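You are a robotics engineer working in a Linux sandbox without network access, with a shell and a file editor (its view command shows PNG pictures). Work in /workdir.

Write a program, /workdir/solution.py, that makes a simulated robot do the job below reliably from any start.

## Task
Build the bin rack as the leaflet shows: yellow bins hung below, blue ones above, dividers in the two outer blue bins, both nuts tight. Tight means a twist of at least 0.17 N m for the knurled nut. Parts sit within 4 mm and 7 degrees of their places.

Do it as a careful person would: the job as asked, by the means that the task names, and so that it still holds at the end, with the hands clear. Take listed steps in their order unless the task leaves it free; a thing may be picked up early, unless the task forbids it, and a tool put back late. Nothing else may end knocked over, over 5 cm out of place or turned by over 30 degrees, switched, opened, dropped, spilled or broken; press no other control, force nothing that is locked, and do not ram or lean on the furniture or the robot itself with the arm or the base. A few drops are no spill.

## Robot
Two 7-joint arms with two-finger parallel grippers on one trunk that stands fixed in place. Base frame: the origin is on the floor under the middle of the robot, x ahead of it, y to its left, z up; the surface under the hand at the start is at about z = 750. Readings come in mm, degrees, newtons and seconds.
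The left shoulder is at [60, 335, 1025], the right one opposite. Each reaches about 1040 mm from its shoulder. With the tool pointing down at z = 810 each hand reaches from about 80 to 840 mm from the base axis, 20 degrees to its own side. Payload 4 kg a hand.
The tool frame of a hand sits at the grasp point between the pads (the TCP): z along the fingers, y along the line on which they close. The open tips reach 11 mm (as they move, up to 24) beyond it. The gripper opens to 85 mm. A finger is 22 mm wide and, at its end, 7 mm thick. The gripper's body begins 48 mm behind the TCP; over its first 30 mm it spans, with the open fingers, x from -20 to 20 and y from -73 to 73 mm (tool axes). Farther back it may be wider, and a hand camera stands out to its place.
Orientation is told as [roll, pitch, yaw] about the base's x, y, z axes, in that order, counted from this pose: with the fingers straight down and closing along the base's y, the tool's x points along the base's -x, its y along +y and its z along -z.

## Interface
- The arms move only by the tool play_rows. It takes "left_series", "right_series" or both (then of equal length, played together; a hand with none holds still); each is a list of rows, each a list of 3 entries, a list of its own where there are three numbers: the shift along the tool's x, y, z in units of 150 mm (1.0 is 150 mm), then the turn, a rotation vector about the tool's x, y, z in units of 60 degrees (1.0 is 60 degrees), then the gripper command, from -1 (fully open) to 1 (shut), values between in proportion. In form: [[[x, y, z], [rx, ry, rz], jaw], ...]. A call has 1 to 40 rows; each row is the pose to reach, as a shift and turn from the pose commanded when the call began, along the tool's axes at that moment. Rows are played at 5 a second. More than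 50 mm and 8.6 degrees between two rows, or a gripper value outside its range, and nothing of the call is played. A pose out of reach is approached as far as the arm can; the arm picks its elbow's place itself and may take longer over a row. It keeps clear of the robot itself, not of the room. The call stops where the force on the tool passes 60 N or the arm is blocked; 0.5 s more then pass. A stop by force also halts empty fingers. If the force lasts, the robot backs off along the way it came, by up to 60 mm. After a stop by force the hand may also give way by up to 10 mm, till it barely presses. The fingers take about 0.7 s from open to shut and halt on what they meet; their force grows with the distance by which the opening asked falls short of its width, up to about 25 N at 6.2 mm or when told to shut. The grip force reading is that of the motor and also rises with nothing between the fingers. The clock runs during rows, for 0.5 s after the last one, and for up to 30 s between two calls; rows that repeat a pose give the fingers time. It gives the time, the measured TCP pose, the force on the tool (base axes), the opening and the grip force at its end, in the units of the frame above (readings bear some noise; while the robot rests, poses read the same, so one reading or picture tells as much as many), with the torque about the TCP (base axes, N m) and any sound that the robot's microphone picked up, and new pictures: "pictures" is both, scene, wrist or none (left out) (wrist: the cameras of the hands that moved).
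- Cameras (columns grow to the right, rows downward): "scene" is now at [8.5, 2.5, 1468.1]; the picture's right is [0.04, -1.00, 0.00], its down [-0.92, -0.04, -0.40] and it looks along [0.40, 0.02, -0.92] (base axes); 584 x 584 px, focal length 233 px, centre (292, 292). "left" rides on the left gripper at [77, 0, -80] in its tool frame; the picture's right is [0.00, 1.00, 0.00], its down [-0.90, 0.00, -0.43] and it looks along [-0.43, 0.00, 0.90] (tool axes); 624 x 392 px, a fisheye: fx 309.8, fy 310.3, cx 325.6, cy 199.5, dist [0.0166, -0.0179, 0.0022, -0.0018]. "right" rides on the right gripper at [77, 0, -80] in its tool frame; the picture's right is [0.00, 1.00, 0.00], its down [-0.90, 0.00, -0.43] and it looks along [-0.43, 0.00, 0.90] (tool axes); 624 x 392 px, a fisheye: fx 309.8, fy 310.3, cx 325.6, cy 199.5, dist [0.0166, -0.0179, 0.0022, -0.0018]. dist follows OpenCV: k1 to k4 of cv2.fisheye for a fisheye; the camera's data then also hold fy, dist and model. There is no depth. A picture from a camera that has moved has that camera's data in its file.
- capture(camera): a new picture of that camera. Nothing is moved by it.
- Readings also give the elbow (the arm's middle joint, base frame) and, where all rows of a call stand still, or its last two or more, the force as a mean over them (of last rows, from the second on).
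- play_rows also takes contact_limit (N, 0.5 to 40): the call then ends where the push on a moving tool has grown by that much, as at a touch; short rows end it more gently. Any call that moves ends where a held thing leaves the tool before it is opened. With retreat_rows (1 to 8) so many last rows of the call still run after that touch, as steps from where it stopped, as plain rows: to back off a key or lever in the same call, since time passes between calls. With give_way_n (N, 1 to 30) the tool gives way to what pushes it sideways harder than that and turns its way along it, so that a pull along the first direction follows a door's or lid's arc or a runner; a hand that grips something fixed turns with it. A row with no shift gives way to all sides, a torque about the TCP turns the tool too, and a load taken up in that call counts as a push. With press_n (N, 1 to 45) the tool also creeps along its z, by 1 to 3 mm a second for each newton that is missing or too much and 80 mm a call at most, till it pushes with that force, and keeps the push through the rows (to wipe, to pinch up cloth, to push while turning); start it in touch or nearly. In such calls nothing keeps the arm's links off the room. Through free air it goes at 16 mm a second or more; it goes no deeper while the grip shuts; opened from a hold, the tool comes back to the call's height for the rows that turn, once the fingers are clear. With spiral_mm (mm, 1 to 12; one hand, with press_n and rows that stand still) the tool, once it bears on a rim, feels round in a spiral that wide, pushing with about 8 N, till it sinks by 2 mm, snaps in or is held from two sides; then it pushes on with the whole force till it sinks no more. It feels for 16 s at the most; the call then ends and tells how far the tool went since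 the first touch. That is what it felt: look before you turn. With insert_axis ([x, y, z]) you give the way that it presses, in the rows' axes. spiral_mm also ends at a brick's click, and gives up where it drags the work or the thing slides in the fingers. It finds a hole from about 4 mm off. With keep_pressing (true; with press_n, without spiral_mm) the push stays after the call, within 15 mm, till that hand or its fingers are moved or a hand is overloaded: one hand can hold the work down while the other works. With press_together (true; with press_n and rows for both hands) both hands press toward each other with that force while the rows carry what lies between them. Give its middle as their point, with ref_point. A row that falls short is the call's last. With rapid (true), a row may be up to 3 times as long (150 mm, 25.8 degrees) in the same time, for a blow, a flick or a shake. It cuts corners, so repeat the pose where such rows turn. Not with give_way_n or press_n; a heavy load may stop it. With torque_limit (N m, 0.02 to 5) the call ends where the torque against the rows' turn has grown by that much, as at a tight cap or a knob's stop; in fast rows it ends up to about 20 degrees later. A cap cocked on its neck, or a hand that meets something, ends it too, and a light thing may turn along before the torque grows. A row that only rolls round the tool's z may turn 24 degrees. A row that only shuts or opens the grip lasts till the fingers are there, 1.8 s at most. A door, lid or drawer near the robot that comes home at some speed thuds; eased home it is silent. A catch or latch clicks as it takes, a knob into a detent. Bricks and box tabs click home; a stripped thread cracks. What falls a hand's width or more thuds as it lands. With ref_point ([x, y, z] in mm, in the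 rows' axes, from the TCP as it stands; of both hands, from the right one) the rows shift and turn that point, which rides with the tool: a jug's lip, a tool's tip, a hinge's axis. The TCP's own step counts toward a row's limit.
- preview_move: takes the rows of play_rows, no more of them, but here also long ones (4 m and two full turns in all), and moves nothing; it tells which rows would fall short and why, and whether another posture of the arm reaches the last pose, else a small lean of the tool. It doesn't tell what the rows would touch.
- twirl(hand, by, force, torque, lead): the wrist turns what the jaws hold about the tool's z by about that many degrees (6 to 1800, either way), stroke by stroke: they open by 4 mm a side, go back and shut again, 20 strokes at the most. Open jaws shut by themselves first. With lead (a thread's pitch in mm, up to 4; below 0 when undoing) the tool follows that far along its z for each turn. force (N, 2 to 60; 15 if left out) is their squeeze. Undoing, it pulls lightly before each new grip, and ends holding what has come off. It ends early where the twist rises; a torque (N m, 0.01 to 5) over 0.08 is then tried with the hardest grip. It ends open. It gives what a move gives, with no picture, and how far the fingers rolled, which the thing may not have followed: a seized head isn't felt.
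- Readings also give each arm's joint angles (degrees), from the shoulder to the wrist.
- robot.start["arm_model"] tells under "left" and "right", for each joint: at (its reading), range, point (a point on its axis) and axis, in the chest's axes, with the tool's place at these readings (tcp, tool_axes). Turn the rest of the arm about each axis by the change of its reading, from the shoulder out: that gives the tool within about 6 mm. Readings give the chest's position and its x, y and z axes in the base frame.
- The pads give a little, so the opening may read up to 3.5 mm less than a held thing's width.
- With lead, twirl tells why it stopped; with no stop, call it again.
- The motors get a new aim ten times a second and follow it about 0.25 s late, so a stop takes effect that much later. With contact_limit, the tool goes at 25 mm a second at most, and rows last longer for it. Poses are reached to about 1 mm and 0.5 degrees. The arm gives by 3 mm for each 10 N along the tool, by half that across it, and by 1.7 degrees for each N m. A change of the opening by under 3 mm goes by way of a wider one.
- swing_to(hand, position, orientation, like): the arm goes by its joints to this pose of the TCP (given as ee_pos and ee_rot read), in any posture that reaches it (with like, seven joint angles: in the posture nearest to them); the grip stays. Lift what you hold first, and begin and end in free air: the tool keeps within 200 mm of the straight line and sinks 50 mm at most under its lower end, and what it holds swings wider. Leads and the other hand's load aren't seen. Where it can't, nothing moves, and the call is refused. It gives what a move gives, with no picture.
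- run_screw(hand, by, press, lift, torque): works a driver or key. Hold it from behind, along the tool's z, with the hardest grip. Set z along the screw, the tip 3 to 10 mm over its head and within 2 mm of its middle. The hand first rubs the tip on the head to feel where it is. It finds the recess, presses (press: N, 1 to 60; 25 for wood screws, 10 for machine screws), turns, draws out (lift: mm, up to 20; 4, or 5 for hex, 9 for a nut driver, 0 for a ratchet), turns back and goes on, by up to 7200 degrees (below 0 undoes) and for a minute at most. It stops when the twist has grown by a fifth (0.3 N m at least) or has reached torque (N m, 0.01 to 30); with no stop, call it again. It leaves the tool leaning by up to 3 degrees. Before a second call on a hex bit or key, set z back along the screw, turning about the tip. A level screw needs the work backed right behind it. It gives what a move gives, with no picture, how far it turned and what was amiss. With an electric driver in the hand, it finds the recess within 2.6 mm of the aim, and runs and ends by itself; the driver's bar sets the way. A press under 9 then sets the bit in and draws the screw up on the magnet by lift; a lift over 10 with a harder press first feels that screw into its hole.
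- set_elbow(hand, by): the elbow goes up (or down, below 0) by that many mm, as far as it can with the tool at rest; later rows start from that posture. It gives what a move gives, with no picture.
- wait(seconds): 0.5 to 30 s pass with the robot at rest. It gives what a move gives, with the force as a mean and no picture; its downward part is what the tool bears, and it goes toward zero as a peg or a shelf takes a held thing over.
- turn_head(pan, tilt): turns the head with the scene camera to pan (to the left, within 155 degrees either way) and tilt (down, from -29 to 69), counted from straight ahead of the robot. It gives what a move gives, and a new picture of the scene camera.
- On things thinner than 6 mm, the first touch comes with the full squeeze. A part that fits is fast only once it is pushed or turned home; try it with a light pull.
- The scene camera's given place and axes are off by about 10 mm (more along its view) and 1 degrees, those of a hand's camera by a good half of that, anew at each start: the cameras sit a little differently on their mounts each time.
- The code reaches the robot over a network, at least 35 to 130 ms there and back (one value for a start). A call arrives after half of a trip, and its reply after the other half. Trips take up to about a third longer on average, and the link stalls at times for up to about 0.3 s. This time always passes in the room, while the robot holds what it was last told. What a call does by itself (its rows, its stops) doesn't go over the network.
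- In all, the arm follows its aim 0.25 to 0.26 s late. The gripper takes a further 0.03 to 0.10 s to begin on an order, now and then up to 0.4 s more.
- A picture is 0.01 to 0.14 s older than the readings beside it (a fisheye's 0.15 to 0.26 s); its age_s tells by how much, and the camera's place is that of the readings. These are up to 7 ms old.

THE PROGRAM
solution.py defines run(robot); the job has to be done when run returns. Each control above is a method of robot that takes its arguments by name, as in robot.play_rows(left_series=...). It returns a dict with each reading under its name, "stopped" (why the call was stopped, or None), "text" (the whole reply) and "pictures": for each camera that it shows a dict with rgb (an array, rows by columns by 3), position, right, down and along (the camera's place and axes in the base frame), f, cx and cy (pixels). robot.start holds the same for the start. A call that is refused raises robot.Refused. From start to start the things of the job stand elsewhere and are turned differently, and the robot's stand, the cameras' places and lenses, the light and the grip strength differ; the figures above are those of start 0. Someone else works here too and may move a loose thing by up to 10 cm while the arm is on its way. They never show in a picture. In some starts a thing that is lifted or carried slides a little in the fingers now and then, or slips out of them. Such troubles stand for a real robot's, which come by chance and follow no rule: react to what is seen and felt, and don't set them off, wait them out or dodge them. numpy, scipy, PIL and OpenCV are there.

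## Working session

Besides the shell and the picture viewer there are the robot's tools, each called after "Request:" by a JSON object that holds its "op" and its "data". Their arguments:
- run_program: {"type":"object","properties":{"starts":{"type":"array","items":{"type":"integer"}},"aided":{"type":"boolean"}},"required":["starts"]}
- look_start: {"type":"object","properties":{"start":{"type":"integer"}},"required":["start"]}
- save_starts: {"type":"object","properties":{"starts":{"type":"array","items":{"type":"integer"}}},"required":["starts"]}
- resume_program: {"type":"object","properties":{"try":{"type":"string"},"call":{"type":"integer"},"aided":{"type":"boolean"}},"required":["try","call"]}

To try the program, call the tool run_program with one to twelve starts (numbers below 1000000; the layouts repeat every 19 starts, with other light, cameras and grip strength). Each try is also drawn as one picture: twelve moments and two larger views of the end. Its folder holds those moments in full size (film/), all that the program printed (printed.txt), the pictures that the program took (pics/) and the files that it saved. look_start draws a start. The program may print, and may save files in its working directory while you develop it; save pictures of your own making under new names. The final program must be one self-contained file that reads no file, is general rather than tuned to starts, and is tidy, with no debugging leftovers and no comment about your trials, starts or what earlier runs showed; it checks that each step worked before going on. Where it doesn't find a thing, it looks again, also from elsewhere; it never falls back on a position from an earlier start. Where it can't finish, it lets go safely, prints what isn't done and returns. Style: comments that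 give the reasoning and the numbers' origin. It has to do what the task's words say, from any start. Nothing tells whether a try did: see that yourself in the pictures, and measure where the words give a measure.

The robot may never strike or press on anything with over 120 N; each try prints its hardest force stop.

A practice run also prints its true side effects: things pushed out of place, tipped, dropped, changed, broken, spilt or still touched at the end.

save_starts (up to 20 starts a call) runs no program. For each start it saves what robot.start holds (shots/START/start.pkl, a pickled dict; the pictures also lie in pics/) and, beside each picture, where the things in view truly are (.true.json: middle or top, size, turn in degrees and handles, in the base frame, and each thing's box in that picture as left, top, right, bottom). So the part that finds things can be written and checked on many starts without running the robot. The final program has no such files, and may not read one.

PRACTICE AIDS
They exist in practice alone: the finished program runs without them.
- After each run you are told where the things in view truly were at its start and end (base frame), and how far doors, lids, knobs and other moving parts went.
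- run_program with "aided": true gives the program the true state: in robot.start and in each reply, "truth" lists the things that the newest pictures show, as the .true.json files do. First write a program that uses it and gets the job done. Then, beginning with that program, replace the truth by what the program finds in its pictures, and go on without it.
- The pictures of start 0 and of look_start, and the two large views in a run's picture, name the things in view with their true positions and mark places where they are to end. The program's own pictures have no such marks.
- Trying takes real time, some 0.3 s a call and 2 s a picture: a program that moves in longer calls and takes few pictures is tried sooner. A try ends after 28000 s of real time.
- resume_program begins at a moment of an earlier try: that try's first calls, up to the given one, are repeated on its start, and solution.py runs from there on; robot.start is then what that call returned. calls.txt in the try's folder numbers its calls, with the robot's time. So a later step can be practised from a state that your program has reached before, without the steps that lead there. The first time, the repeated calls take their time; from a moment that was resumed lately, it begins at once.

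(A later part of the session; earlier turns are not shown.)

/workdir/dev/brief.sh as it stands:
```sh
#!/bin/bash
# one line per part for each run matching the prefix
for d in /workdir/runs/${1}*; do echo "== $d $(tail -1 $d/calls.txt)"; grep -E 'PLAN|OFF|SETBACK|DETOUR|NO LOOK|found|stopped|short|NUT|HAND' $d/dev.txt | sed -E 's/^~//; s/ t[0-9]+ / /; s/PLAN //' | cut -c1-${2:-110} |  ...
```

Request:
{"op": "run_program", "data": {"starts": [23,29,30,33,37,19,28,32,25]}}

```text
start 23: the program ran to its end; ended at 1912 s after 715 calls; force stops 0; side effects: none; picture: runs/033_start23/film.png
truly, at the start (base frame, mm): rack foot middle [669.0, 32.0, 830.0], turned -94.0 degrees; bin rail middle [606.0, -294.0, 779.0], turned 0.0 degrees; small bin middle [484.0, 467.0, 776.0], turned 120.0 degrees; small bin middle [623.0, 341.0, 778.0], turned -89.0 degrees; small bin middle [623.0, 265.0, 778.0], turned -89.0 degrees; small bin middle [735.0, 342.0, 778.0], turned -89.0 degrees; spacer sleeve middle [494.0, -53.0, 768.0], turned -132.0 degrees; bin divider middle [718.0, 266.0, 782.0], turned -89.0 degrees; bin rail middle [606.0, -342.0, 779.0], turned 0.0 degrees; small bin middle [511.0, 340.0, 778.0], turned -89.0 degrees; small bin middle [511.0, 264.0, 778.0], turned -89.0 degrees; small bin middle [622.0, 417.0, 778.0], turned -89.0 degrees; small bin middle [734.0, 418.0, 778.0], turned -89.0 degrees; spacer sleeve middle [486.0, 24.0, 768.0], turned 90.0 degrees; bin divider middle [763.0, 266.0, 782.0], turned -89.0 degrees; header sign middle [610.0, -447.0, 780.0], turned -25.0 degrees
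truly, at the end (base frame, mm): rack foot middle [669.0, 32.0, 830.0], turned -94.0 degrees; bin rail middle [709.0, 29.0, 791.0], turned 86.0 degrees; small bin middle [671.0, -2.0, 788.0], turned -94.0 degrees; small bin middle [666.0, -70.0, 788.0], turned -94.0 degrees; small bin middle [680.0, 133.0, 788.0], turned -94.0 degrees; small bin middle [675.0, 66.0, 788.0], turned -94.0 degrees; bin divider middle [677.0, 133.0, 868.0], turned -94.0 degrees; bin rail middle [709.0, 28.0, 863.0], turned -94.0 degrees; small bin middle [680.0, 132.0, 860.0], turned -94.0 degrees; small bin middle [671.0, -4.0, 860.0], turned -94.0 degrees; small bin middle [675.0, 65.0, 860.0], turned -94.0 degrees; small bin middle [666.0, -71.0, 860.0], turned -94.0 degrees; spacer sleeve middle [699.0, -121.0, 824.0], turned 175.0 degrees; bin divider middle [664.0, -70.0, 868.0], turned -94.0 degrees; header sign middle [709.0, 28.0, 904.0], turned 86.0 degrees; knurled nut middle [718.0, 179.0, 906.0], turned 2.0 degrees
Setback: the grip on the blue bin reads 5.9 mm.
Setback: the sign slipped out of the fingers.
The rack is built and both nuts are tight.

start 29: the program ran to its end; ended at 2172 s after 785 calls; force stops 0; side effects: none; picture: runs/033_start29/film.png
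truly, at the start (base frame, mm): rack foot middle [659.0, 31.0, 830.0], turned -93.0 degrees; bin rail middle [607.0, -248.0, 779.0], turned 1.0 degrees; small bin middle [476.0, 433.0, 778.0], turned -5.0 degrees; small bin middle [598.0, 339.0, 778.0], turned -89.0 degrees; small bin middle [599.0, 263.0, 778.0], turned -89.0 degrees; small bin middle [710.0, 341.0, 778.0], turned -89.0 degrees; spacer sleeve middle [524.0, 61.0, 768.0], turned -101.0 degrees; bin divider middle [694.0, 265.0, 782.0], turned -89.0 degrees; bin rail middle [609.0, -296.0, 779.0], turned 1.0 degrees; small bin middle [486.0, 337.0, 778.0], turned -89.0 degrees; small bin middle [487.0, 261.0, 778.0], turned -89.0 degrees; small bin middle [596.0, 415.0, 778.0], turned -89.0 degrees; small bin middle [708.0, 417.0, 778.0], turned -89.0 degrees; spacer sleeve middle [761.0, -113.0, 768.0], turned 169.0 degrees; bin divider middle [739.0, 265.0, 782.0], turned -89.0 degrees; header sign middle [561.0, -405.0, 780.0], turned -156.0 degrees
truly, at the end (base frame, mm): rack foot middle [659.0, 31.0, 830.0], turned -93.0 degrees; bin rail middle [699.0, 29.0, 791.0], turned -93.0 degrees; small bin middle [669.0, 131.0, 788.0], turned -93.0 degrees; small bin middle [661.0, -3.0, 788.0], turned -93.0 degrees; small bin middle [657.0, -70.0, 788.0], turned -93.0 degrees; small bin middle [665.0, 64.0, 788.0], turned -93.0 degrees; spacer sleeve middle [707.0, 179.0, 824.0], turned 151.0 degrees; bin divider middle [655.0, -73.0, 868.0], turned -93.0 degrees; bin rail middle [699.0, 29.0, 863.0], turned -93.0 degrees; small bin middle [658.0, -72.0, 860.0], turned -93.0 degrees; small bin middle [661.0, -2.0, 860.0], turned -93.0 degrees; small bin middle [665.0, 66.0, 860.0], turned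 -93.0 degrees; small bin middle [669.0, 132.0, 860.0], turned -93.0 degrees; spacer sleeve middle [691.0, -121.0, 824.0], turned 166.0 degrees; bin divider middle [666.0, 132.0, 868.0], turned 87.0 degrees; header sign middle [699.0, 29.0, 904.0], turned 87.0 degrees
Setback: the yellow bin is not where it was.
Setback: no free way.
Setback: the fingers met something at the sleeve.
Setback: no free way.
Setback: the blue bin slipped out of the fingers.
The rack is built and both nuts are tight.

start 30: the program ran to its end; ended at 2406 s after 892 calls; force stops 0; side effects: none; picture: runs/033_start30/film.png
truly, at the start (base frame, mm): rack foot middle [632.0, -54.0, 830.0], turned 14.0 degrees; bin rail middle [658.0, -345.0, 779.0], turned 0.0 degrees; small bin middle [524.0, 284.0, 778.0], turned 110.0 degrees; small bin middle [646.0, 193.0, 778.0], turned -88.0 degrees; small bin middle [650.0, 117.0, 778.0], turned -88.0 degrees; small bin middle [758.0, 198.0, 778.0], turned -88.0 degrees; spacer sleeve middle [554.0, -391.0, 776.0], turned 1.0 degrees; bin divider middle [745.0, 121.0, 782.0], turned -88.0 degrees; bin rail middle [738.0, -426.0, 779.0], turned -3.0 degrees; small bin middle [534.0, 189.0, 778.0], turned -88.0 degrees; small bin middle [538.0, 113.0, 778.0], turned -88.0 degrees; small bin middle [667.0, 288.0, 778.0], turned -176.0 degrees; small bin middle [755.0, 274.0, 778.0], turned -88.0 degrees; spacer sleeve middle [707.0, -477.0, 768.0], turned -173.0 degrees; bin divider middle [790.0, 123.0, 782.0], turned -88.0 degrees; header sign middle [642.0, -557.0, 776.0], turned 16.0 degrees
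truly, at the end (base frame, mm): rack foot middle [658.0, -40.0, 830.0], turned 1.0 degrees; bin rail middle [658.0, 0.0, 791.0], turned 1.0 degrees; small bin middle [625.0, -36.0, 788.0], turned 1.0 degrees; small bin middle [692.0, -35.0, 788.0], turned 1.0 degrees; small bin middle [558.0, -38.0, 788.0], turned 1.0 degrees; small bin middle [761.0, -34.0, 788.0], turned 1.0 degrees; spacer sleeve middle [808.0, 3.0, 824.0], turned 45.0 degrees; bin divider middle [760.0, -36.0, 868.0], turned 1.0 degrees; bin rail middle [659.0, 1.0, 863.0], turned 1.0 degrees; small bin middle [626.0, -36.0, 860.0], turned 1.0 degrees; small bin middle [694.0, -35.0, 860.0], turned 1.0 degrees; small bin middle [558.0, -37.0, 860.0], turned 1.0 degrees; small bin middle [760.0, -34.0, 860.0], turned 1.0 degrees; spacer sleeve middle [508.0, -2.0, 824.0], turned -95.0 degrees; bin divider middle [558.0, -40.0, 868.0], turned -179.0 degrees; header sign middle [659.0, 1.0, 904.0], turned 1.0 degrees
Setback: no free way.
Setback: the blue bin is not where it was.
Setback: the nut does not show on its stud.
Setback: the nut does not show on its stud.
Setback: the nut does not show on its stud.
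Setback: the nut does not show on its stud.
Setback: the nut does not show on its stud.
Setback: the nut does not show on its stud.
Setback: the nut does not show on its stud.
Setback: the nut does not show on its stud.
Setback: the nut does not show on its stud.
Not done: tightening a nut.

start 33: the program ran to its end; ended at 1872 s after 700 calls; force stops 0; side effects: none; picture: runs/033_start33/film.png
truly, at the start (base frame, mm): rack foot middle [542.0, 24.0, 830.0], turned -85.0 degrees; bin rail middle [417.0, -81.0, 776.0], turned -88.0 degrees; small bin middle [423.0, 508.0, 770.0], turned 88.0 degrees; small bin middle [518.0, 338.0, 778.0], turned -91.0 degrees; small bin middle [517.0, 262.0, 778.0], turned -91.0 degrees; small bin middle [630.0, 337.0, 778.0], turned -91.0 degrees; spacer sleeve middle [422.0, 113.0, 768.0], turned 109.0 degrees; bin divider middle [612.0, 261.0, 782.0], turned -91.0 degrees; bin rail middle [549.0, -452.0, 771.0], turned 19.0 degrees; small bin middle [359.0, 344.0, 778.0], turned 93.0 degrees; small bin middle [405.0, 264.0, 778.0], turned -91.0 degrees; small bin middle [519.0, 414.0, 778.0], turned -91.0 degrees; small bin middle [631.0, 413.0, 778.0], turned -91.0 degrees; spacer sleeve middle [365.0, 80.0, 768.0], turned -121.0 degrees; bin divider middle [657.0, 260.0, 782.0], turned -91.0 degrees; header sign middle [508.0, -341.0, 784.0], turned 0.0 degrees
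truly, at the end (base frame, mm): rack foot middle [541.0, 23.0, 830.0], turned -85.0 degrees; bin rail middle [582.0, 26.0, 791.0], turned 95.0 degrees; small bin middle [537.0, 126.0, 788.0], turned -85.0 degrees; small bin middle [555.0, -79.0, 788.0], turned -85.0 degrees; small bin middle [549.0, -11.0, 788.0], turned -85.0 degrees; small bin middle [543.0, 56.0, 788.0], turned -85.0 degrees; spacer sleeve middle [569.0, 176.0, 824.0], turned -157.0 degrees; bin divider middle [552.0, -79.0, 868.0], turned 95.0 degrees; bin rail middle [582.0, 25.0, 863.0], turned -85.0 degrees; small bin middle [555.0, -79.0, 860.0], turned -85.0 degrees; small bin middle [537.0, 123.0, 860.0], turned -85.0 degrees; small bin middle [549.0, -13.0, 860.0], turned -85.0 degrees; small bin middle [543.0, 55.0, 860.0], turned -85.0 degrees; spacer sleeve middle [595.0, -123.0, 824.0], turned -26.0 degrees; bin divider middle [535.0, 123.0, 868.0], turned 95.0 degrees; header sign middle [582.0, 25.0, 904.0], turned -85.0 degrees
Setback: no free way.
Setback: no free way.
Setback: no free way.
The rack is built and both nuts are tight.

start 37: the program ran to its end; ended at 1464 s after 590 calls; force stops 0; side effects: none; picture: runs/033_start37/film.png
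truly, at the start (base frame, mm): rack foot middle [577.0, 70.0, 830.0], turned 0.0 degrees; bin rail middle [603.0, -304.0, 779.0], turned 6.0 degrees; small bin middle [426.0, 447.0, 770.0], turned -94.0 degrees; small bin middle [541.0, 281.0, 778.0], turned -90.0 degrees; small bin middle [542.0, 205.0, 778.0], turned -90.0 degrees; small bin middle [653.0, 282.0, 778.0], turned -90.0 degrees; spacer sleeve middle [415.0, -387.0, 776.0], turned 70.0 degrees; bin divider middle [637.0, 206.0, 782.0], turned -90.0 degrees; bin rail middle [544.0, -351.0, 779.0], turned 1.0 degrees; small bin middle [429.0, 280.0, 778.0], turned -90.0 degrees; small bin middle [430.0, 204.0, 778.0], turned -90.0 degrees; small bin middle [541.0, 357.0, 778.0], turned -90.0 degrees; small bin middle [653.0, 358.0, 778.0], turned -90.0 degrees; spacer sleeve middle [652.0, -118.0, 768.0], turned 143.0 degrees; bin divider middle [682.0, 206.0, 782.0], turned -90.0 degrees; header sign middle [606.0, -440.0, 760.0], turned -172.0 degrees
truly, at the end (base frame, mm): rack foot middle [577.0, 71.0, 830.0], turned 0.0 degrees; bin rail middle [577.0, 110.0, 863.0], turned -180.0 degrees; small bin middle [612.0, 75.0, 788.0], turned 0.0 degrees; small bin middle [544.0, 75.0, 788.0], turned 0.0 degrees; small bin middle [679.0, 76.0, 788.0], turned 0.0 degrees; small bin middle [475.0, 74.0, 788.0], turned 0.0 degrees; spacer sleeve middle [427.0, 110.0, 824.0], turned -20.0 degrees; bin divider middle [637.0, 206.0, 782.0], turned -90.0 degrees; bin rail middle [577.0, 111.0, 791.0], turned -180.0 degrees; small bin middle [477.0, 74.0, 859.0], turned 0.0 degrees; small bin middle [543.0, 74.0, 859.0], turned 0.0 degrees; small bin middle [422.0, 493.0, 770.0], turned 36.0 degrees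; small bin middle [613.0, 75.0, 859.0], turned 0.0 degrees; spacer sleeve middle [726.0, 112.0, 824.0], turned 71.0 degrees; bin divider middle [682.0, 206.0, 782.0], turned -90.0 degrees; header sign middle [606.0, -440.0, 760.0], turned -172.0 degrees
Setback: the yellow bin does not sit in its place.
Setback: no free way.
Setback: no free way.
Setback: no free way.
Setback: no free way.
Setback: no free way.
Setback: no free way.
Setback: the yellow bin is not where it was.
Setback: no free way.
Setback: no free way.
Setback: no free way.
Setback: no free way.
Setback: no free way.
Setback: no free way.
Setback: no free way.
Setback: no free way.
Setback: no free way.
Not done: placing a blue bin; placing a divider; placing a divider; placing a sign; placing a nut; placing a nut; tightening a nut; tightening a nut.

start 19: the program ran to its end; ended at 1886 s after 699 calls; force stops 0; side effects: none; picture: runs/033_start19/film.png
truly, at the start (base frame, mm): rack foot middle [511.0, -21.0, 830.0], turned -98.0 degrees; bin rail middle [449.0, -329.0, 779.0], turned 2.0 degrees; small bin middle [376.0, 461.0, 770.0], turned 141.0 degrees; small bin middle [458.0, 290.0, 778.0], turned -90.0 degrees; small bin middle [458.0, 214.0, 778.0], turned -90.0 degrees; small bin middle [570.0, 290.0, 778.0], turned -90.0 degrees; spacer sleeve middle [329.0, -27.0, 768.0], turned 36.0 degrees; bin divider middle [553.0, 214.0, 782.0], turned -90.0 degrees; bin rail middle [451.0, -377.0, 779.0], turned 2.0 degrees; small bin middle [346.0, 290.0, 778.0], turned -90.0 degrees; small bin middle [346.0, 214.0, 778.0], turned -90.0 degrees; small bin middle [458.0, 366.0, 778.0], turned -90.0 degrees; small bin middle [570.0, 366.0, 778.0], turned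 -90.0 degrees; spacer sleeve middle [330.0, -192.0, 768.0], turned -146.0 degrees; bin divider middle [598.0, 214.0, 782.0], turned -90.0 degrees; header sign middle [452.0, -425.0, 784.0], turned 2.0 degrees
truly, at the end (base frame, mm): rack foot middle [511.0, -21.0, 830.0], turned -97.0 degrees; bin rail middle [551.0, -27.0, 791.0], turned -98.0 degrees; small bin middle [502.0, -122.0, 788.0], turned -98.0 degrees; small bin middle [511.0, -56.0, 788.0], turned -98.0 degrees; small bin middle [529.0, 80.0, 788.0], turned -98.0 degrees; small bin middle [520.0, 11.0, 788.0], turned -98.0 degrees; spacer sleeve middle [571.0, 123.0, 824.0], turned -93.0 degrees; bin divider middle [499.0, -123.0, 868.0], turned 82.0 degrees; bin rail middle [551.0, -27.0, 863.0], turned -98.0 degrees; small bin middle [502.0, -123.0, 860.0], turned -98.0 degrees; small bin middle [529.0, 78.0, 860.0], turned -98.0 degrees; small bin middle [511.0, -56.0, 860.0], turned -98.0 degrees; small bin middle [520.0, 11.0, 860.0], turned -98.0 degrees; spacer sleeve middle [531.0, -175.0, 824.0], turned 117.0 degrees; bin divider middle [526.0, 79.0, 868.0], turned 82.0 degrees; header sign middle [551.0, -28.0, 904.0], turned -97.0 degrees
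Setback: the blue bin slipped out of the fingers.
The rack is built and both nuts are tight.

start 28: the program ran to its end; ended at 1906 s after 702 calls; force stops 0; side effects: none; picture: runs/033_start28/film.png
truly, at the start (base frame, mm): rack foot middle [511.0, 39.0, 830.0], turned -87.0 degrees; bin rail middle [594.0, -252.0, 779.0], turned -177.0 degrees; small bin middle [351.0, 431.0, 778.0], turned -91.0 degrees; small bin middle [461.0, 353.0, 778.0], turned -91.0 degrees; small bin middle [460.0, 277.0, 778.0], turned -91.0 degrees; small bin middle [573.0, 351.0, 778.0], turned -91.0 degrees; spacer sleeve middle [326.0, -219.0, 776.0], turned 116.0 degrees; bin divider middle [555.0, 276.0, 782.0], turned -91.0 degrees; bin rail middle [458.0, -293.0, 779.0], turned 0.0 degrees; small bin middle [350.0, 355.0, 778.0], turned -91.0 degrees; small bin middle [348.0, 279.0, 778.0], turned -91.0 degrees; small bin middle [463.0, 429.0, 778.0], turned -91.0 degrees; small bin middle [575.0, 427.0, 778.0], turned -91.0 degrees; spacer sleeve middle [363.0, -22.0, 768.0], turned -134.0 degrees; bin divider middle [600.0, 275.0, 782.0], turned -91.0 degrees; header sign middle [423.0, -384.0, 780.0], turned 14.0 degrees
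truly, at the end (base frame, mm): rack foot middle [511.0, 39.0, 830.0], turned -87.0 degrees; bin rail middle [551.0, 41.0, 791.0], turned 93.0 degrees; small bin middle [521.0, -64.0, 788.0], turned -87.0 degrees; small bin middle [517.0, 5.0, 788.0], turned -87.0 degrees; small bin middle [509.0, 140.0, 788.0], turned -87.0 degrees; small bin middle [513.0, 72.0, 788.0], turned -87.0 degrees; spacer sleeve middle [560.0, -109.0, 824.0], turned -2.0 degrees; bin divider middle [519.0, -65.0, 868.0], turned 93.0 degrees; bin rail middle [551.0, 40.0, 863.0], turned -87.0 degrees; small bin middle [517.0, 3.0, 860.0], turned -87.0 degrees; small bin middle [513.0, 72.0, 860.0], turned -87.0 degrees; small bin middle [521.0, -64.0, 860.0], turned -87.0 degrees; small bin middle [510.0, 140.0, 860.0], turned -87.0 degrees; spacer sleeve middle [542.0, 191.0, 824.0], turned 80.0 degrees; bin divider middle [507.0, 140.0, 868.0], turned 93.0 degrees; header sign middle [551.0, 40.0, 904.0], turned -87.0 degrees
Setback: the fingers met something at the nut.
Not done: a divider is off its place.

start 32: the program ran to its end; ended at 1770 s after 737 calls; force stops 0; side effects: rack divider0 on the floor; picture: runs/033_start32/film.png
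truly, at the start (base frame, mm): rack foot middle [617.0, -14.0, 830.0], turned -86.0 degrees; bin rail middle [540.0, -327.0, 779.0], turned 0.0 degrees; small bin middle [413.0, 417.0, 777.0], turned 35.0 degrees; small bin middle [564.0, 303.0, 778.0], turned -87.0 degrees; small bin middle [568.0, 227.0, 778.0], turned -87.0 degrees; small bin middle [676.0, 309.0, 778.0], turned -87.0 degrees; spacer sleeve middle [509.0, -18.0, 768.0], turned -136.0 degrees; bin divider middle [663.0, 232.0, 782.0], turned -87.0 degrees; bin rail middle [539.0, -375.0, 779.0], turned 0.0 degrees; small bin middle [452.0, 297.0, 778.0], turned -87.0 degrees; small bin middle [456.0, 221.0, 778.0], turned -87.0 degrees; small bin middle [560.0, 379.0, 778.0], turned -87.0 degrees; small bin middle [672.0, 385.0, 778.0], turned -87.0 degrees; spacer sleeve middle [385.0, -259.0, 776.0], turned -60.0 degrees; bin divider middle [708.0, 234.0, 782.0], turned -87.0 degrees; header sign middle [539.0, -423.0, 784.0], turned 0.0 degrees
truly, at the end (base frame, mm): rack foot middle [617.0, -14.0, 830.0], turned -86.0 degrees; bin rail middle [657.0, -12.0, 791.0], turned -86.0 degrees; small bin middle [614.0, 87.0, 788.0], turned -86.0 degrees; small bin middle [619.0, 19.0, 788.0], turned -86.0 degrees; small bin middle [629.0, -116.0, 788.0], turned -86.0 degrees; small bin middle [624.0, -48.0, 788.0], turned -86.0 degrees; spacer sleeve middle [645.0, 138.0, 824.0], turned 136.0 degrees; bin divider middle [244.0, 579.0, 1.0], turned 128.0 degrees; bin rail middle [657.0, -12.0, 863.0], turned -86.0 degrees; small bin middle [613.0, 86.0, 859.0], turned -86.0 degrees; small bin middle [629.0, -117.0, 859.0], turned -86.0 degrees; small bin middle [618.0, 19.0, 859.0], turned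 -86.0 degrees; small bin middle [624.0, -48.0, 859.0], turned -86.0 degrees; spacer sleeve middle [669.0, -161.0, 824.0], turned -115.0 degrees; bin divider middle [610.0, 86.0, 867.0], turned -85.0 degrees; header sign middle [539.0, -423.0, 784.0], turned 0.0 degrees
Setback: the yellow bin is not where it was.
Setback: no free way.
Setback: no free way.
Setback: no free way.
Setback: the sleeve slipped out of the fingers.
Setback: the divider slipped out of the fingers.
Setback: the divider is not where it was.
Setback: the grip on the divider reads 0.0 mm.
Setback: the divider is not where it was.
Setback: the divider is not where it was.
Setback: the grip on the divider reads 0.0 mm.
Setback: the grip on the divider reads 0.1 mm.
Setback: the grip on the divider reads 0.0 mm.
Setback: the grip on the divider reads 0.0 mm.
Setback: the divider is not where it was.
Not done: placing a divider; placing a sign; placing a nut; placing a nut; tightening a nut; tightening a nut.

start 25: the program ran to its end; ended at 1944 s after 705 calls; force stops 0; side effects: none; picture: runs/033_start25/film.png
truly, at the start (base frame, mm): rack foot middle [622.0, -115.0, 830.0], turned -83.0 degrees; bin rail middle [613.0, -566.0, 771.0], turned 7.0 degrees; small bin middle [403.0, 313.0, 778.0], turned 8.0 degrees; small bin middle [558.0, 197.0, 778.0], turned -92.0 degrees; small bin middle [555.0, 122.0, 778.0], turned -92.0 degrees; small bin middle [669.0, 193.0, 778.0], turned -92.0 degrees; spacer sleeve middle [506.0, -93.0, 768.0], turned 176.0 degrees; bin divider middle [650.0, 118.0, 782.0], turned -92.0 degrees; bin rail middle [626.0, -434.0, 779.0], turned 4.0 degrees; small bin middle [446.0, 202.0, 778.0], turned -92.0 degrees; small bin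 middle [443.0, 126.0, 778.0], turned -92.0 degrees; small bin middle [560.0, 273.0, 778.0], turned -92.0 degrees; small bin middle [672.0, 269.0, 778.0], turned -92.0 degrees; spacer sleeve middle [432.0, -418.0, 776.0], turned -108.0 degrees; bin divider middle [695.0, 116.0, 782.0], turned -92.0 degrees; header sign middle [558.0, -491.0, 784.0], turned 0.0 degrees
truly, at the end (base frame, mm): rack foot middle [622.0, -116.0, 830.0], turned -83.0 degrees; bin rail middle [662.0, -111.0, 791.0], turned -83.0 degrees; small bin middle [638.0, -216.0, 788.0], turned -83.0 degrees; small bin middle [614.0, -14.0, 788.0], turned -83.0 degrees; small bin middle [630.0, -148.0, 788.0], turned -83.0 degrees; small bin middle [622.0, -82.0, 788.0], turned -83.0 degrees; spacer sleeve middle [679.0, -260.0, 824.0], turned -74.0 degrees; bin divider middle [636.0, -218.0, 868.0], turned -83.0 degrees; bin rail middle [662.0, -112.0, 863.0], turned -83.0 degrees; small bin middle [630.0, -150.0, 860.0], turned -83.0 degrees; small bin middle [638.0, -218.0, 860.0], turned -83.0 degrees; small bin middle [614.0, -16.0, 860.0], turned -83.0 degrees; small bin middle [622.0, -82.0, 860.0], turned -83.0 degrees; spacer sleeve middle [644.0, 38.0, 824.0], turned -148.0 degrees; bin divider middle [611.0, -16.0, 868.0], turned -83.0 degrees; header sign middle [662.0, -112.0, 904.0], turned -83.0 degrees
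Setback: the rail does not sit in its place.
Setback: the yellow bin is not where it was.
The rack is built and both nuts are tight.
```

```bash
cd /workdir; cp solution.py tmp/solution_033.py; for s in 23 29 33 19 25; do dev/brief.sh 033_start$s 120; done
```

```text
== /workdir/runs/033_start23 715 1912.4 s play_rows
#10 rail [604 -294 777] R3/15=6.4 => OFF 0.72 [0.63 0.59 -1.08 0.14 0.17 -0.02]
#63 yellow bin [482 467 774] L10/15=0.4 => OFF 0.64 [-0.66 -0.14 -1.95 0.49 2.07 0.59]
#97 yellow bin [622 265 777] L10/0=1.1 => OFF 0.72 [-0.3 0.17 -2.07 2.91 0.15 -0.31]
#126 yellow bin [621 341 777] L10/30=1.8 => OFF 0.76 [-0.57 0.47 -1.8 2.59 1.01 -0.11]
#156 yellow bin [734 342 776] L10/0=1.8 => OFF 0.75 [0.47 0.98 -1.58 2.66 0.07 0.32]
#184 sleeve [491 -51 766] L20/30=2.3 => OFF 0.71 [-0.73 0.33 0.18 0.11 0.23 -0. ]
#226 sleeve [485 23 765] R20/30=2.3 => OFF 0.51 [0.34 0.23 0.31 0.08 0.49 -0. ]
#273 rail [604 -341 778] R3/15=3.4 => OFF 0.77 [0.39 -0.47 -1.01 0.43 0.07 -0.01]
#318 blue bin [621 417 776] L54/0=0.4 => OFF 0.69 [-0.12 1.07 -1. 2.44 -0.14 -0.09]
#349 blue bin [510 340 776] L10/15=0.8 => OFF 0.66 [-1.21 -0.39 -1.92 1.28 1.75 0.63]
#376 blue bin [510 264 776] R10/15=0.9 => OFF 0.70 [0.57 0.14 -1.09 2.79 -0.45 0.05]
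#407 blue bin [733 418 775] L3/15=1.9
#415 SETBACK the grip on the blue bin reads 5.9 mm => OFF 0.00 [0. 0. 0. 0. 0. 0.]
#428 found blue bin [732.2 421.7 756.8] d [0. 0. 0. 0. 0. 0.] 0.69 seen 1435 o088
#428 blue bin [732 421 776] L3/15=2.5 => OFF 0.79 [0.18 1.3 -0.21 2.9 -0.04 0.14]
#455 divider [718 266 780] L3/0=0.8 => OFF 0.74 [0.04 -0.26 1.84 1.53 -0.42 0.07]
#490 divider [763 266 780] L3/15=2.1 => OFF 0.86 [-0.01 -0.87 1.09 -0.07 0.03 -0.02]
#529 sign [607 -447 778] R3/30=4.4
  #540 play_rows {} | heard: thud / stopped in row 13 (right hand): the held thing left the tool; the commanded pose is 
#540 SETBACK the sign slipped out of the fingers => OFF 0.00 [0. 0. 0. 0. 0. 0.]
#553 found sign [621.2 -425.9 763.4] d [0. 0. 0. 0. 0. 0.] 0.65 seen 2107 o120
#553 sign [630 -401 762] R8/90>L3/30=7.3
#559 HANDOVER right [520. -90. 890.] [0. 0.5 -0.87] => OFF 0.65 [-0.11 0.48 -0.23 1.57 0.07 0.18]
#611 nut [704 -242 766] R24/15=1.3 => OFF 0.69 [-0.17 0.1 1.11 -0.17 -0.45 -0. ]
#640 NUT nut [697.3 -120.3 903.3] d [0.03 -0.15 0.39 0. 0. 0. ] 0.78 seen 44 o142
#644 NUT nut [697.3 -119.9 900.6] d [-0.33 -0.13 0.41 0. 0. 0. ] 0.82 seen 45 o143
#648 NUT nut [697.2 -119.9 897.7] d [-0.41 -0.21 0.26 0. 0. 0. ] 0.79 seen 45 o144
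  #650 twirl {'hand': 'right', 'by': 900, 'force': 15, 'torque': 0.26, 'lead': 1.25} | fingers rolled: 383.0 / strokes: 
#651 NUT nut [697. -119.9 896.5] d [-0.4 -0.48 0.15 0. 0. 0. ] 0.77 seen 46 o145
  #653 twirl {'hand': 'right', 'by': 900, 'force': 15, 'torque': 0.26, 'lead': 1.25} | fingers rolled: 1.0 / strokes: 2 
#654 NUT nut [697.1 -119.5 896.5] d [-0.74 -0.4 0.03 0. 0. 0. ] 0.79 seen 46 o146
#655 NUT END True 2.66
#655 nut [643 -221 767] L24/25=1.6 => OFF 0.54 [-1.08 -0.67 0.41 0.1 -0.16 -0. ]
#683 NUT nut [718.6 180.7 904.6] d [-2.32 -0.28 0.22 0. 0. 0. ] 0.76 seen 44 o154
#687 NUT nut [718.7 180.6 901.6] d [-2.24 -0.17 0.13 0. 0. 0. ] 0.75 seen 45 o155
#691 NUT nut [718.5 181. 898.5] d [-2.63 -0.42 0.04 0. 0. 0. ] 0.73 seen 45 o156
  #693 twirl {'hand': 'left', 'by': 900, 'force': 15, 'torque': 0.26, 'lead': 1.25} | fingers rolled: 392.0 / strokes: 4
#695 NUT nut [718.6 181.1 897.3] d [-2.75 -0.33 0.2 0. 0. 0. ] 0.76 seen 45 o157
  #697 twirl {'hand': 'left', 'by': 900, 'force': 15, 'torque': 0.26, 'lead': 1.25} | fingers rolled: 0.0 / strokes: 2 /
#698 NUT nut [718.6 181.3 897.5] d [-2.93 -0.27 0.17 0. 0. 0. ] 0.76 seen 46 o158
#699 NUT END True 2.15
Setback: the sign slipped out of the fingers.
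The rack is built and both nuts are tight.
== /workdir/runs/033_start29 785 2172.3 s play_rows
#10 rail [607 -247 777] L3/30=2.3 => OFF 0.75 [1.43 -0.36 -0.39 0.53 -0.09 -0.17]
#69 yellow bin [710 340 776] L10/0=0.0 => OFF 0.77 [-0.31 0.22 -1.18 0.97 0.01 0.33]
#99 yellow bin [598 338 776] L10/15=0.6 => OFF 0.74 [0.57 0.92 -1.28 2.5 -0.34 0.32]
#127 yellow bin [599 262 776] L10/0=1.0
#131 SETBACK the yellow bin is not where it was => OFF 0.01 [-0.96 -0.73 0.81 -1.42 1.12 -0.29]
 => OFF 0.00 [0. 0. 0. 0. 0. 0.]
#144 found yellow bin [609. 314.7 756.2] d [0. 0. 0. 0. 0. 0.] 0.72 seen 1330 o039
#157 found sleeve [761.2 -110.7 747.5] d [0. 0. 0. 0. 0. 0.] 0.66 seen 339 o055
#157 yellow bin [476 432 775] L10/15=1.5 => OFF 0.72 [0.72 1.59 -1.14 2.79 0.18 0.19]
#187 yellow bin [608 314 775] L10/30=1.6 => OFF 0.75 [-0.15 1.26 -0.94 2.64 -0.23 -0.12]
#214 sleeve [524 60 765] L20/30=2.3 => OFF 0.78 [-0.18 -0.78 -0.29 -0.02 0.06 0. ]
#256 sleeve [761 -110 765] R20/30=3.3
#258 DETOUR right
#258 SETBACK no free way
#283 sleeve [761 -113 766] R20/40=3.3
#294 SETBACK the fingers met something at the sleeve => OFF 0.03 [1.6 0.38 1.65 -0.02 -2.59 0. ]
#307 found sleeve [760.5 -112.1 750.3] d [0. 0. 0. 0. 0. 0.] 0.80 seen 303 o100
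#307 sleeve [760 -112 768] R20/30=3.3
#311 DETOUR right
#311 SETBACK no free way
#336 sleeve [760 -113 766] R20/30=3.3
#339 DETOUR right
#349 DETOUR right => OFF 0.83 [-0.79 -0.66 0.11 0.27 0.69 0. ]
#388 rail [608 -295 777] R3/15=2.6 => OFF 0.71 [0.28 -0.03 -1.26 0.43 0. -0.06]
#432 blue bin [709 416 774] L10/0=0.1 => OFF 0.67 [1.42 0.12 -0.59 1.52 -0.21 0.14]
#462 blue bin [487 260 775] R10/15=0.4 => OFF 0.76 [0.48 0.45 -0.68 1.98 -0.09 0.13]
#492 blue bin [486 336 775] L10/15=0.7
  #503 play_rows {'pictures': 'wrist'} | heard: thud / stopped in row 19 (left hand): the held thing left the tool; the 
#503 SETBACK the blue bin slipped out of the fingers => OFF 0.02 [-1.06 -0.28 -0.32 -0.33 1.09 0.41]
 => OFF 0.00 [4. 6.75 -0.99 3.58 1.75 0.14]
#515 found blue bin [545.5 242.2 755. ] d [0. 0. 0. 0. 0. 0.] 0.56 seen 1206 o156
#515 blue bin [597 414 775] L10/15=0.7 => OFF 0.65 [-0.07 0.72 -1.66 2.9 -0.7 -0.16]
#542 blue bin [545 242 774] L10/30=1.3 => OFF 0.64 [0.07 1.78 0.42 2.58 0.59 -0.27]
#570 divider [739 264 780] L3/0=0.8
#580 NO LOOKOUT => OFF 0.78 [-0.45 -0.57 0.9 0.36 0.36 -0.47]
#599 divider [694 263 780] L3/15=1.8 => OFF 0.83 [0.51 -0.43 1.4 0.75 0.17 0.5 ]
#635 sign [561 -403 779] R3/30=2.3
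  #679 play_rows {'pictures': 'wrist'} | stopped in row 5 (right hand): the held thing left the tool; the commanded pose => OFF 0.58 [0.08 -1.54 -0.43 -1.53 -0.3 -0.2 ]
#681 nut [706 -193 767] R24/15=1.5 => OFF 0.79 [1.28 -0.45 0.27 -0.23 -0.41 -0. ]
#710 NUT nut [690.1 -119.1 903.9] d [0.09 -0.37 0.26 0. 0. 0. ] 0.78 seen 45 o202
#714 NUT nut [690.2 -118.9 901.2] d [-0.1 -0.31 0.49 0. 0. 0. ] 0.80 seen 45 o203
#718 NUT nut [690.1 -118.7 898.4] d [-0.33 -0.4 0.28 0. 0. 0. ] 0.81 seen 45 o204
  #720 twirl {'hand': 'right', 'by': 900, 'force': 15, 'torque': 0.26, 'lead': 1.25} | fingers rolled: 330.0 / strokes: 
#721 NUT nut [690. -118.4 897.2] d [-0.56 -0.51 0. 0. 0. 0. ] 0.85 seen 45 o205
  #723 twirl {'hand': 'right', 'by': 900, 'force': 15, 'torque': 0.26, 'lead': 1.25} | fingers rolled: 2.0 / strokes: 2 
#724 NUT nut [689.9 -118.3 897.2] d [-0.68 -0.64 -0.03 0. 0. 0. ] 0.82 seen 45 o206
#725 NUT END True 2.60
#725 nut [641 -195 767] L24/15=1.6 => OFF 0.79 [-0.49 -0.26 0.02 -0.79 0.52 -0. ]
#753 NUT nut [707. 179.6 903.6] d [-1.5 -0.57 0.37 0. 0. 0. ] 0.75 seen 44 o214
#757 NUT nut [707.3 180. 900.6] d [-1.97 -0.34 0.13 0. 0. 0. ] 0.74 seen 45 o215
#761 NUT nut [707.2 179.9 897.7] d [-1.85 -0.41 0.26 0. 0. 0. ] 0.72 seen 45 o216
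  #763 twirl {'hand': 'left', 'by': 900, 'force': 15, 'torque': 0.26, 'lead': 1.25} | fingers rolled: 391.0 / strokes: 4
#765 NUT nut [707.2 180.3 896.3] d [-2.23 -0.5 -0.02 0. 0. 0. ] 0.76 seen 46 o217
  #767 twirl {'hand': 'left', 'by': 900, 'force': 15, 'torque': 0.26, 'lead': 1.25} | fingers rolled: 17.0 / strokes: 2 
#768 NUT nut [707.4 180.1 896.3] d [-2.04 -0.26 0.01 0. 0. 0. ] 0.77 seen 46 o218
#769 NUT END True 2.08
Setback: the blue bin slipped out of the fingers.
The rack is built and both nuts are tight.
== /workdir/runs/033_start33 700 1871.6 s play_rows
#10 rail [417 -83 774] L3/0=0.0 => OFF 0.67 [0.69 0.25 -0.43 1.05 -0.04 0.13]
#64 yellow bin [630 336 776] L10/0=0.2 => OFF 0.80 [-0.14 0.74 -1.26 0.76 0.25 0.03]
#94 yellow bin [517 261 776] L10/0=0.4 => OFF 0.52 [0.08 0.52 -2.16 2.67 0.28 -0.37]
#124 yellow bin [423 508 767] L10/15=0.8
#130 DETOUR left
#133 SETBACK no free way
#133 yellow bin [374 545 1059] L10/15=0.8
#133 DETOUR left
#133 SETBACK no free way
#133 yellow bin [374 545 1059] L10/15=0.8
#133 DETOUR left
#133 SETBACK no free way
#133 yellow bin [374 545 1059] L10/15->STATION[406 172 750]=1.2
#155 yellow bin [518 337 776] L10/15=0.8 => OFF 0.78 [0.2 0.58 -2.1 2.79 -0.2 -0.17]
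#183 yellow bin [407 171 767] L10/0=1.1 => OFF 0.75 [-0.7 1.12 -2.16 2.56 0.05 -0.31]
#211 sleeve [364 79 766] R20/30=2.3 => OFF 0.84 [-1.12 -0.28 -0.24 0.51 0.73 -0. ]
#257 sleeve [421 112 765] R20/30=2.3 => OFF 0.77 [-1.19 -0.37 0.55 0.12 -0.37 -0. ]
#300 rail [550 -454 769] R3/0=0.0 => OFF 0.75 [0.21 -0.59 -1.61 -0.33 0.22 -0. ]
#354 blue bin [404 263 775] L10/0=0.2 => OFF 0.74 [1.37 0.67 -1.73 1.82 -0.34 -0. ]
#388 blue bin [358 343 775] R10/15=0.5 => OFF 0.75 [0.27 0.3 -0.45 1.69 -0.01 0.37]
#417 blue bin [519 414 775] L10/0=0.5 => OFF 0.77 [0.29 1.46 -1.27 2.87 -0.08 0.09]
#447 blue bin [631 412 776] L10/0=2.7 => OFF 0.75 [0.81 1.57 -1.46 3.11 -0.26 0.14]
#474 divider [612 260 781] L3/0=0.8 => OFF 0.84 [-0.48 -0.26 0.33 0.63 0.18 -0.07]
#512 divider [657 259 781] L3/0=0.8
#524 NO LOOKOUT => OFF 0.83 [-0.71 -0.44 0.86 0.93 0.1 0.07]
#544 sign [508 -343 783] R3/0=0.3 => OFF 0.67 [0.17 -1.53 -0.64 -3.26 0.1 -0.01]
#593 nut [599 -303 767] R24/0=0.4 => OFF 0.82 [-1. 0.7 1.14 0.24 0.34 0. ]
#622 NUT nut [595.7 -124.4 902.9] d [-0.65 0.52 0.37 0. 0. 0. ] 0.79 seen 44 o135
#626 NUT nut [595. -124.1 900.3] d [-1.01 -0.1 0.56 0. 0. 0. ] 0.75 seen 45 o136
#630 NUT nut [594.9 -123.9 897.6] d [-1.26 -0.17 0.48 0. 0. 0. ] 0.76 seen 46 o137
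  #632 twirl {'hand': 'right', 'by': 900, 'force': 15, 'torque': 0.26, 'lead': 1.25} | fingers rolled: 318.0 / strokes: 
#633 NUT nut [594.7 -123.5 896.5] d [-1.68 -0.37 0. 0. 0. 0. ] 0.82 seen 46 o138
  #635 twirl {'hand': 'right', 'by': 900, 'force': 15, 'torque': 0.26, 'lead': 1.25} | fingers rolled: 2.0 / strokes: 2 
#636 NUT nut [594.7 -123.3 896.6] d [-1.84 -0.31 0.03 0. 0. 0. ] 0.82 seen 46 o139
#637 NUT END True 3.08
#637 nut [572 -227 766] L24/15=1.3 => OFF 0.88 [-1.36 -0.48 -0.36 0.47 0.61 -0. ]
#668 NUT nut [568.4 177.1 905.1] d [-2.52 0.38 0.03 0. 0. 0. ] 0.76 seen 44 o147
#672 NUT nut [568.7 177.8 901.7] d [-3.18 0.71 -0.23 0. 0. 0. ] 0.73 seen 45 o148
#676 NUT nut [568.6 177.5 898.6] d [-2.9 0.6 0.01 0. 0. 0. ] 0.76 seen 45 o149
  #678 twirl {'hand': 'left', 'by': 900, 'force': 15, 'torque': 0.26, 'lead': 1.25} | fingers rolled: 396.0 / strokes: 4
#680 NUT nut [568.5 177.4 897.1] d [-2.76 0.48 -0.13 0. 0. 0. ] 0.77 seen 45 o150
  #682 twirl {'hand': 'left', 'by': 900, 'force': 15, 'torque': 0.26, 'lead': 1.25} | fingers rolled: 18.0 / strokes: 2 
#683 NUT nut [568.5 177.5 897. ] d [-2.92 0.54 -0.05 0. 0. 0. ] 0.75 seen 45 o151
#684 NUT END True 0.94
Setback: no free way.
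The rack is built and both nuts are tight.
== /workdir/runs/033_start19 699 1886.5 s play_rows
#10 rail [450 -328 778] R3/0=0.7 => OFF 0.73 [0.37 0.02 -0.99 -0.51 0.05 -0.22]
#66 yellow bin [569 289 776] L10/0=0.0 => OFF 0.74 [0.54 0.36 -1.7 0.71 0.02 0.21]
#97 yellow bin [457 289 776] L10/0=0.0 => OFF 0.49 [-0.14 0.66 -2.25 2.58 0.33 -0.05]
#126 yellow bin [374 460 767] L10/15=1.0 => OFF 0.71 [-0.47 0.73 -2.05 2.72 -0.21 -0.03]
#155 yellow bin [457 213 776] L10/0=1.1 => OFF 0.68 [-0.43 0.77 -2.31 2.85 0.16 0.02]
#182 sleeve [329 -26 765] R20/30=2.3 => OFF 0.82 [-1.27 0.67 -0.37 1.14 1. -0. ]
#229 sleeve [331 -191 766] L20/30=2.3 => OFF 0.78 [-0.79 0.25 0.14 1.14 0.12 -0. ]
#276 rail [451 -376 778] R3/0=1.4 => OFF 0.75 [-0.08 -0.04 -1.08 0.14 0.04 -0.11]
#323 blue bin [344 213 775] R10/0=0.0 => OFF 0.58 [-0.32 0.74 -1.1 1.87 0.31 -0.32]
#353 blue bin [569 365 775] L10/0=0.0 => OFF 0.66 [0.88 0.83 -1. 2.74 -0.35 -0.29]
#384 blue bin [456 365 775] L10/0=0.0 => OFF 0.67 [0.32 1.38 -0.93 2.95 -0.39 0.14]
#412 blue bin [344 289 775] R10/0=0.1
  #422 play_rows {'pictures': 'wrist'} | heard: thud / stopped in row 10 (right hand): the held thing left the tool; the
#422 SETBACK the blue bin slipped out of the fingers => OFF 0.00 [-0.39 0.74 -0.91 0.96 -0.63 0.04]
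#436 found blue bin [309.8 220.5 756.5] d [0. 0. 0. 0. 0. 0.] 0.68 seen 1377 o089
#436 blue bin [309 220 776] R10/0=0.5 => OFF 0.55 [-0.67 0.93 -1.29 2.36 0.23 -0.23]
#466 divider [552 213 780] L3/0=0.8
#478 NO LOOKOUT => OFF 0.75 [0.14 0.27 0.43 0.81 -0.07 0.24]
#498 divider [597 213 780] L3/0=0.8 => OFF 0.77 [0.1 -0.09 1.1 0.48 -0.23 0.13]
#535 sign [452 -424 782] R3/0=0.3 => OFF 0.64 [0.15 0.93 -0.48 2.09 0.13 0.09]
#581 nut [583 -275 767] R24/0=0.4 => OFF 0.86 [0.14 0.74 0.6 0.13 -0.08 0. ]
#611 NUT nut [532.5 -173.9 904.4] d [-0.46 0.33 0.14 0. 0. 0. ] 0.85 seen 44 o130
#615 NUT nut [532.3 -173.3 901.4] d [-0.98 -0. 0.07 0. 0. 0. ] 0.80 seen 44 o131
#619 NUT nut [532.3 -173.5 898.4] d [-0.8 0.01 0.14 0. 0. 0. ] 0.72 seen 44 o132
  #621 twirl {'hand': 'right', 'by': 900, 'force': 15, 'torque': 0.26, 'lead': 1.25} | fingers rolled: 364.0 / strokes: 
#622 NUT nut [532.3 -173.3 897.2] d [-1.04 0.03 0.08 0. 0. 0. ] 0.80 seen 45 o133
  #624 twirl {'hand': 'right', 'by': 900, 'force': 15, 'torque': 0.26, 'lead': 1.25} | fingers rolled: 2.0 / strokes: 2 
#625 NUT nut [532.1 -173.2 897.2] d [-1.03 -0.2 0.03 0. 0. 0. ] 0.81 seen 44 o134
#626 NUT END True 1.93
#626 nut [529 -259 767] R24/15=1.3 => OFF 0.81 [-1.74 -1.74 -0.16 -0.44 0.11 -0. ]
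#665 NUT nut [570.7 123.6 905.1] d [-1.61 -1.8 0.19 0. 0. 0. ] 0.74 seen 44 o144
#669 NUT nut [571. 124.1 901.8] d [-2.18 -1.55 -0.12 0. 0. 0. ] 0.73 seen 46 o145
#673 NUT nut [571. 123.9 898.9] d [-1.93 -1.51 0.17 0. 0. 0. ] 0.69 seen 46 o146
  #675 twirl {'hand': 'left', 'by': 900, 'force': 15, 'torque': 0.26, 'lead': 1.25} | fingers rolled: 396.0 / strokes: 4
#677 NUT nut [571.2 124.2 897.4] d [-2.23 -1.36 -0.14 0. 0. 0. ] 0.73 seen 46 o147
  #679 twirl {'hand': 'left', 'by': 900, 'force': 15, 'torque': 0.26, 'lead': 1.25} | fingers rolled: 22.0 / strokes: 2 
#680 NUT nut [571.1 124.2 897.4] d [-2.22 -1.46 0.05 0. 0. 0. ] 0.70 seen 46 o148
#681 NUT END True 1.46
Setback: the blue bin slipped out of the fingers.
The rack is built and both nuts are tight.
== /workdir/runs/033_start25 705 1944.0 s play_rows
#10 rail [614 -564 769] R3/0=0.0 => OFF 0.67 [0.45 -0.9 -3.56 0.28 -0.34 -0.08]
#70 SETBACK the rail does not sit in its place => OFF 0.63 [0.08 -0.13 -0.98 0.08 0.18 -0.05]
#85 yellow bin [554 121 776] R10/0=0.3 => OFF 0.71 [-1.36 0.3 -0.39 1.1 0.16 0.04]
#115 yellow bin [670 193 776] L10/15=0.5 => OFF 0.77 [0.24 0.45 -1.24 1.67 -0.43 0.14]
#145 yellow bin [557 197 776] R10/15=0.8
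#151 SETBACK the yellow bin is not where it was => OFF 0.03 [-0.78 -1.89 3.23 -4.37 -0.89 -0.45]
 => OFF 0.00 [0. 0. 0. 0. 0. 0.]
#164 found yellow bin [596.3 141.3 757.3] d [0. 0. 0. 0. 0. 0.] 0.81 seen 1104 o044
#164 yellow bin [403 313 777] R10/30=1.3 => OFF 0.77 [-0.25 1.17 -0.67 2.09 0.22 -0.19]
#194 yellow bin [596 141 777] R3/15=1.9 => OFF 0.80 [-0.28 0.35 -0.23 2.14 0.38 0.15]
#222 sleeve [506 -91 766] R20/30=2.3 => OFF 0.83 [-0.66 0.06 0.44 0.16 0.55 -0. ]
#268 sleeve [432 -416 774] L20/30=2.5 => OFF 0.62 [-1.1 -1.24 0.26 -0.24 0.44 -0. ]
#311 rail [626 -432 778] R3/0=0.4 => OFF 0.80 [-0.01 -0.25 -0.85 0.46 0.23 0.04]
#356 blue bin [445 201 776] R10/0=0.0 => OFF 0.60 [0.05 0.25 -0.17 1.53 -0.13 0.4 ]
#386 blue bin [442 125 776] R10/0=0.0 => OFF 0.65 [0.18 0.24 -0.19 1.74 0.09 0.64]
#413 blue bin [673 269 775] L10/15=0.4 => OFF 0.74 [-0.19 1. -0.47 2.54 -0.47 0.25]
#443 blue bin [560 273 776] L10/0=0.5 => OFF 0.74 [0.3 0.34 -1.84 2.46 0.23 0.34]
#471 divider [694 116 781] L3/0=0.8 => OFF 0.82 [-0.16 -0.94 2.55 -0.04 -0.42 0.05]
#507 divider [649 118 780] L3/30=3.0 => OFF 0.75 [0.79 -0.52 1.61 1.09 -0.76 0.03]
#547 sign [558 -489 782] R3/0=0.4 => OFF 0.62 [-0.48 0.22 -0.07 1.1 -0.27 -0.14]
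#592 nut [612 -329 767] R24/0=0.6 => OFF 0.78 [0.43 0.53 0.14 -0.05 -0.28 -0. ]
#620 NUT nut [679.7 -257.9 903.9] d [-0.07 -0.29 0.07 0. 0. 0. ] 0.82 seen 44 o146
#624 NUT nut [679.7 -257.7 900.9] d [-0.28 -0.3 0.12 0. 0. 0. ] 0.74 seen 44 o147
#628 NUT nut [679.6 -257.6 897.9] d [-0.39 -0.39 0.17 0. 0. 0. ] 0.77 seen 45 o148
  #630 twirl {'hand': 'right', 'by': 900, 'force': 15, 'torque': 0.26, 'lead': 1.25} | fingers rolled: 326.0 / strokes: 
#631 NUT nut [679.5 -257.5 896.8] d [-0.52 -0.39 0.05 0. 0. 0. ] 0.74 seen 45 o149
  #633 twirl {'hand': 'right', 'by': 900, 'force': 15, 'torque': 0.26, 'lead': 1.25} | fingers rolled: 2.0 / strokes: 2 
#634 NUT nut [679.4 -257.8 896.8] d [-0.27 -0.56 0.02 0. 0. 0. ] 0.76 seen 45 o150
#635 NUT END True 2.04
#635 nut [674 -316 767] R24/15=1.5 => OFF 0.77 [-0.61 -1.45 -0.61 -0.27 0.62 -0. ]
#671 NUT nut [643.7 38.9 904. ] d [-0.98 -0.98 0.32 0. 0. 0. ] 0.71 seen 44 o159
#675 NUT nut [643.7 39. 901.1] d [-1.03 -1. 0.19 0. 0. 0. ] 0.68 seen 45 o160
#679 NUT nut [643.8 39.5 898.1] d [-1.57 -0.8 0.16 0. 0. 0. ] 0.74 seen 45 o161
  #681 twirl {'hand': 'left', 'by': 900, 'force': 15, 'torque': 0.26, 'lead': 1.25} | fingers rolled: 401.0 / strokes: 4
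#683 NUT nut [643.7 39.1 896.6] d [-1.19 -0.93 -0.12 0. 0. 0. ] 0.75 seen 46 o162
  #685 twirl {'hand': 'left', 'by': 900, 'force': 15, 'torque': 0.26, 'lead': 1.25} | fingers rolled: 1.0 / strokes: 2 /
#686 NUT nut [643.8 39.2 896.6] d [-1.25 -0.89 -0.05 0. 0. 0. ] 0.75 seen 46 o163
#687 NUT END True 1.85
Setback: the yellow bin is not where it was.
The rack is built and both nuts are tight.
```

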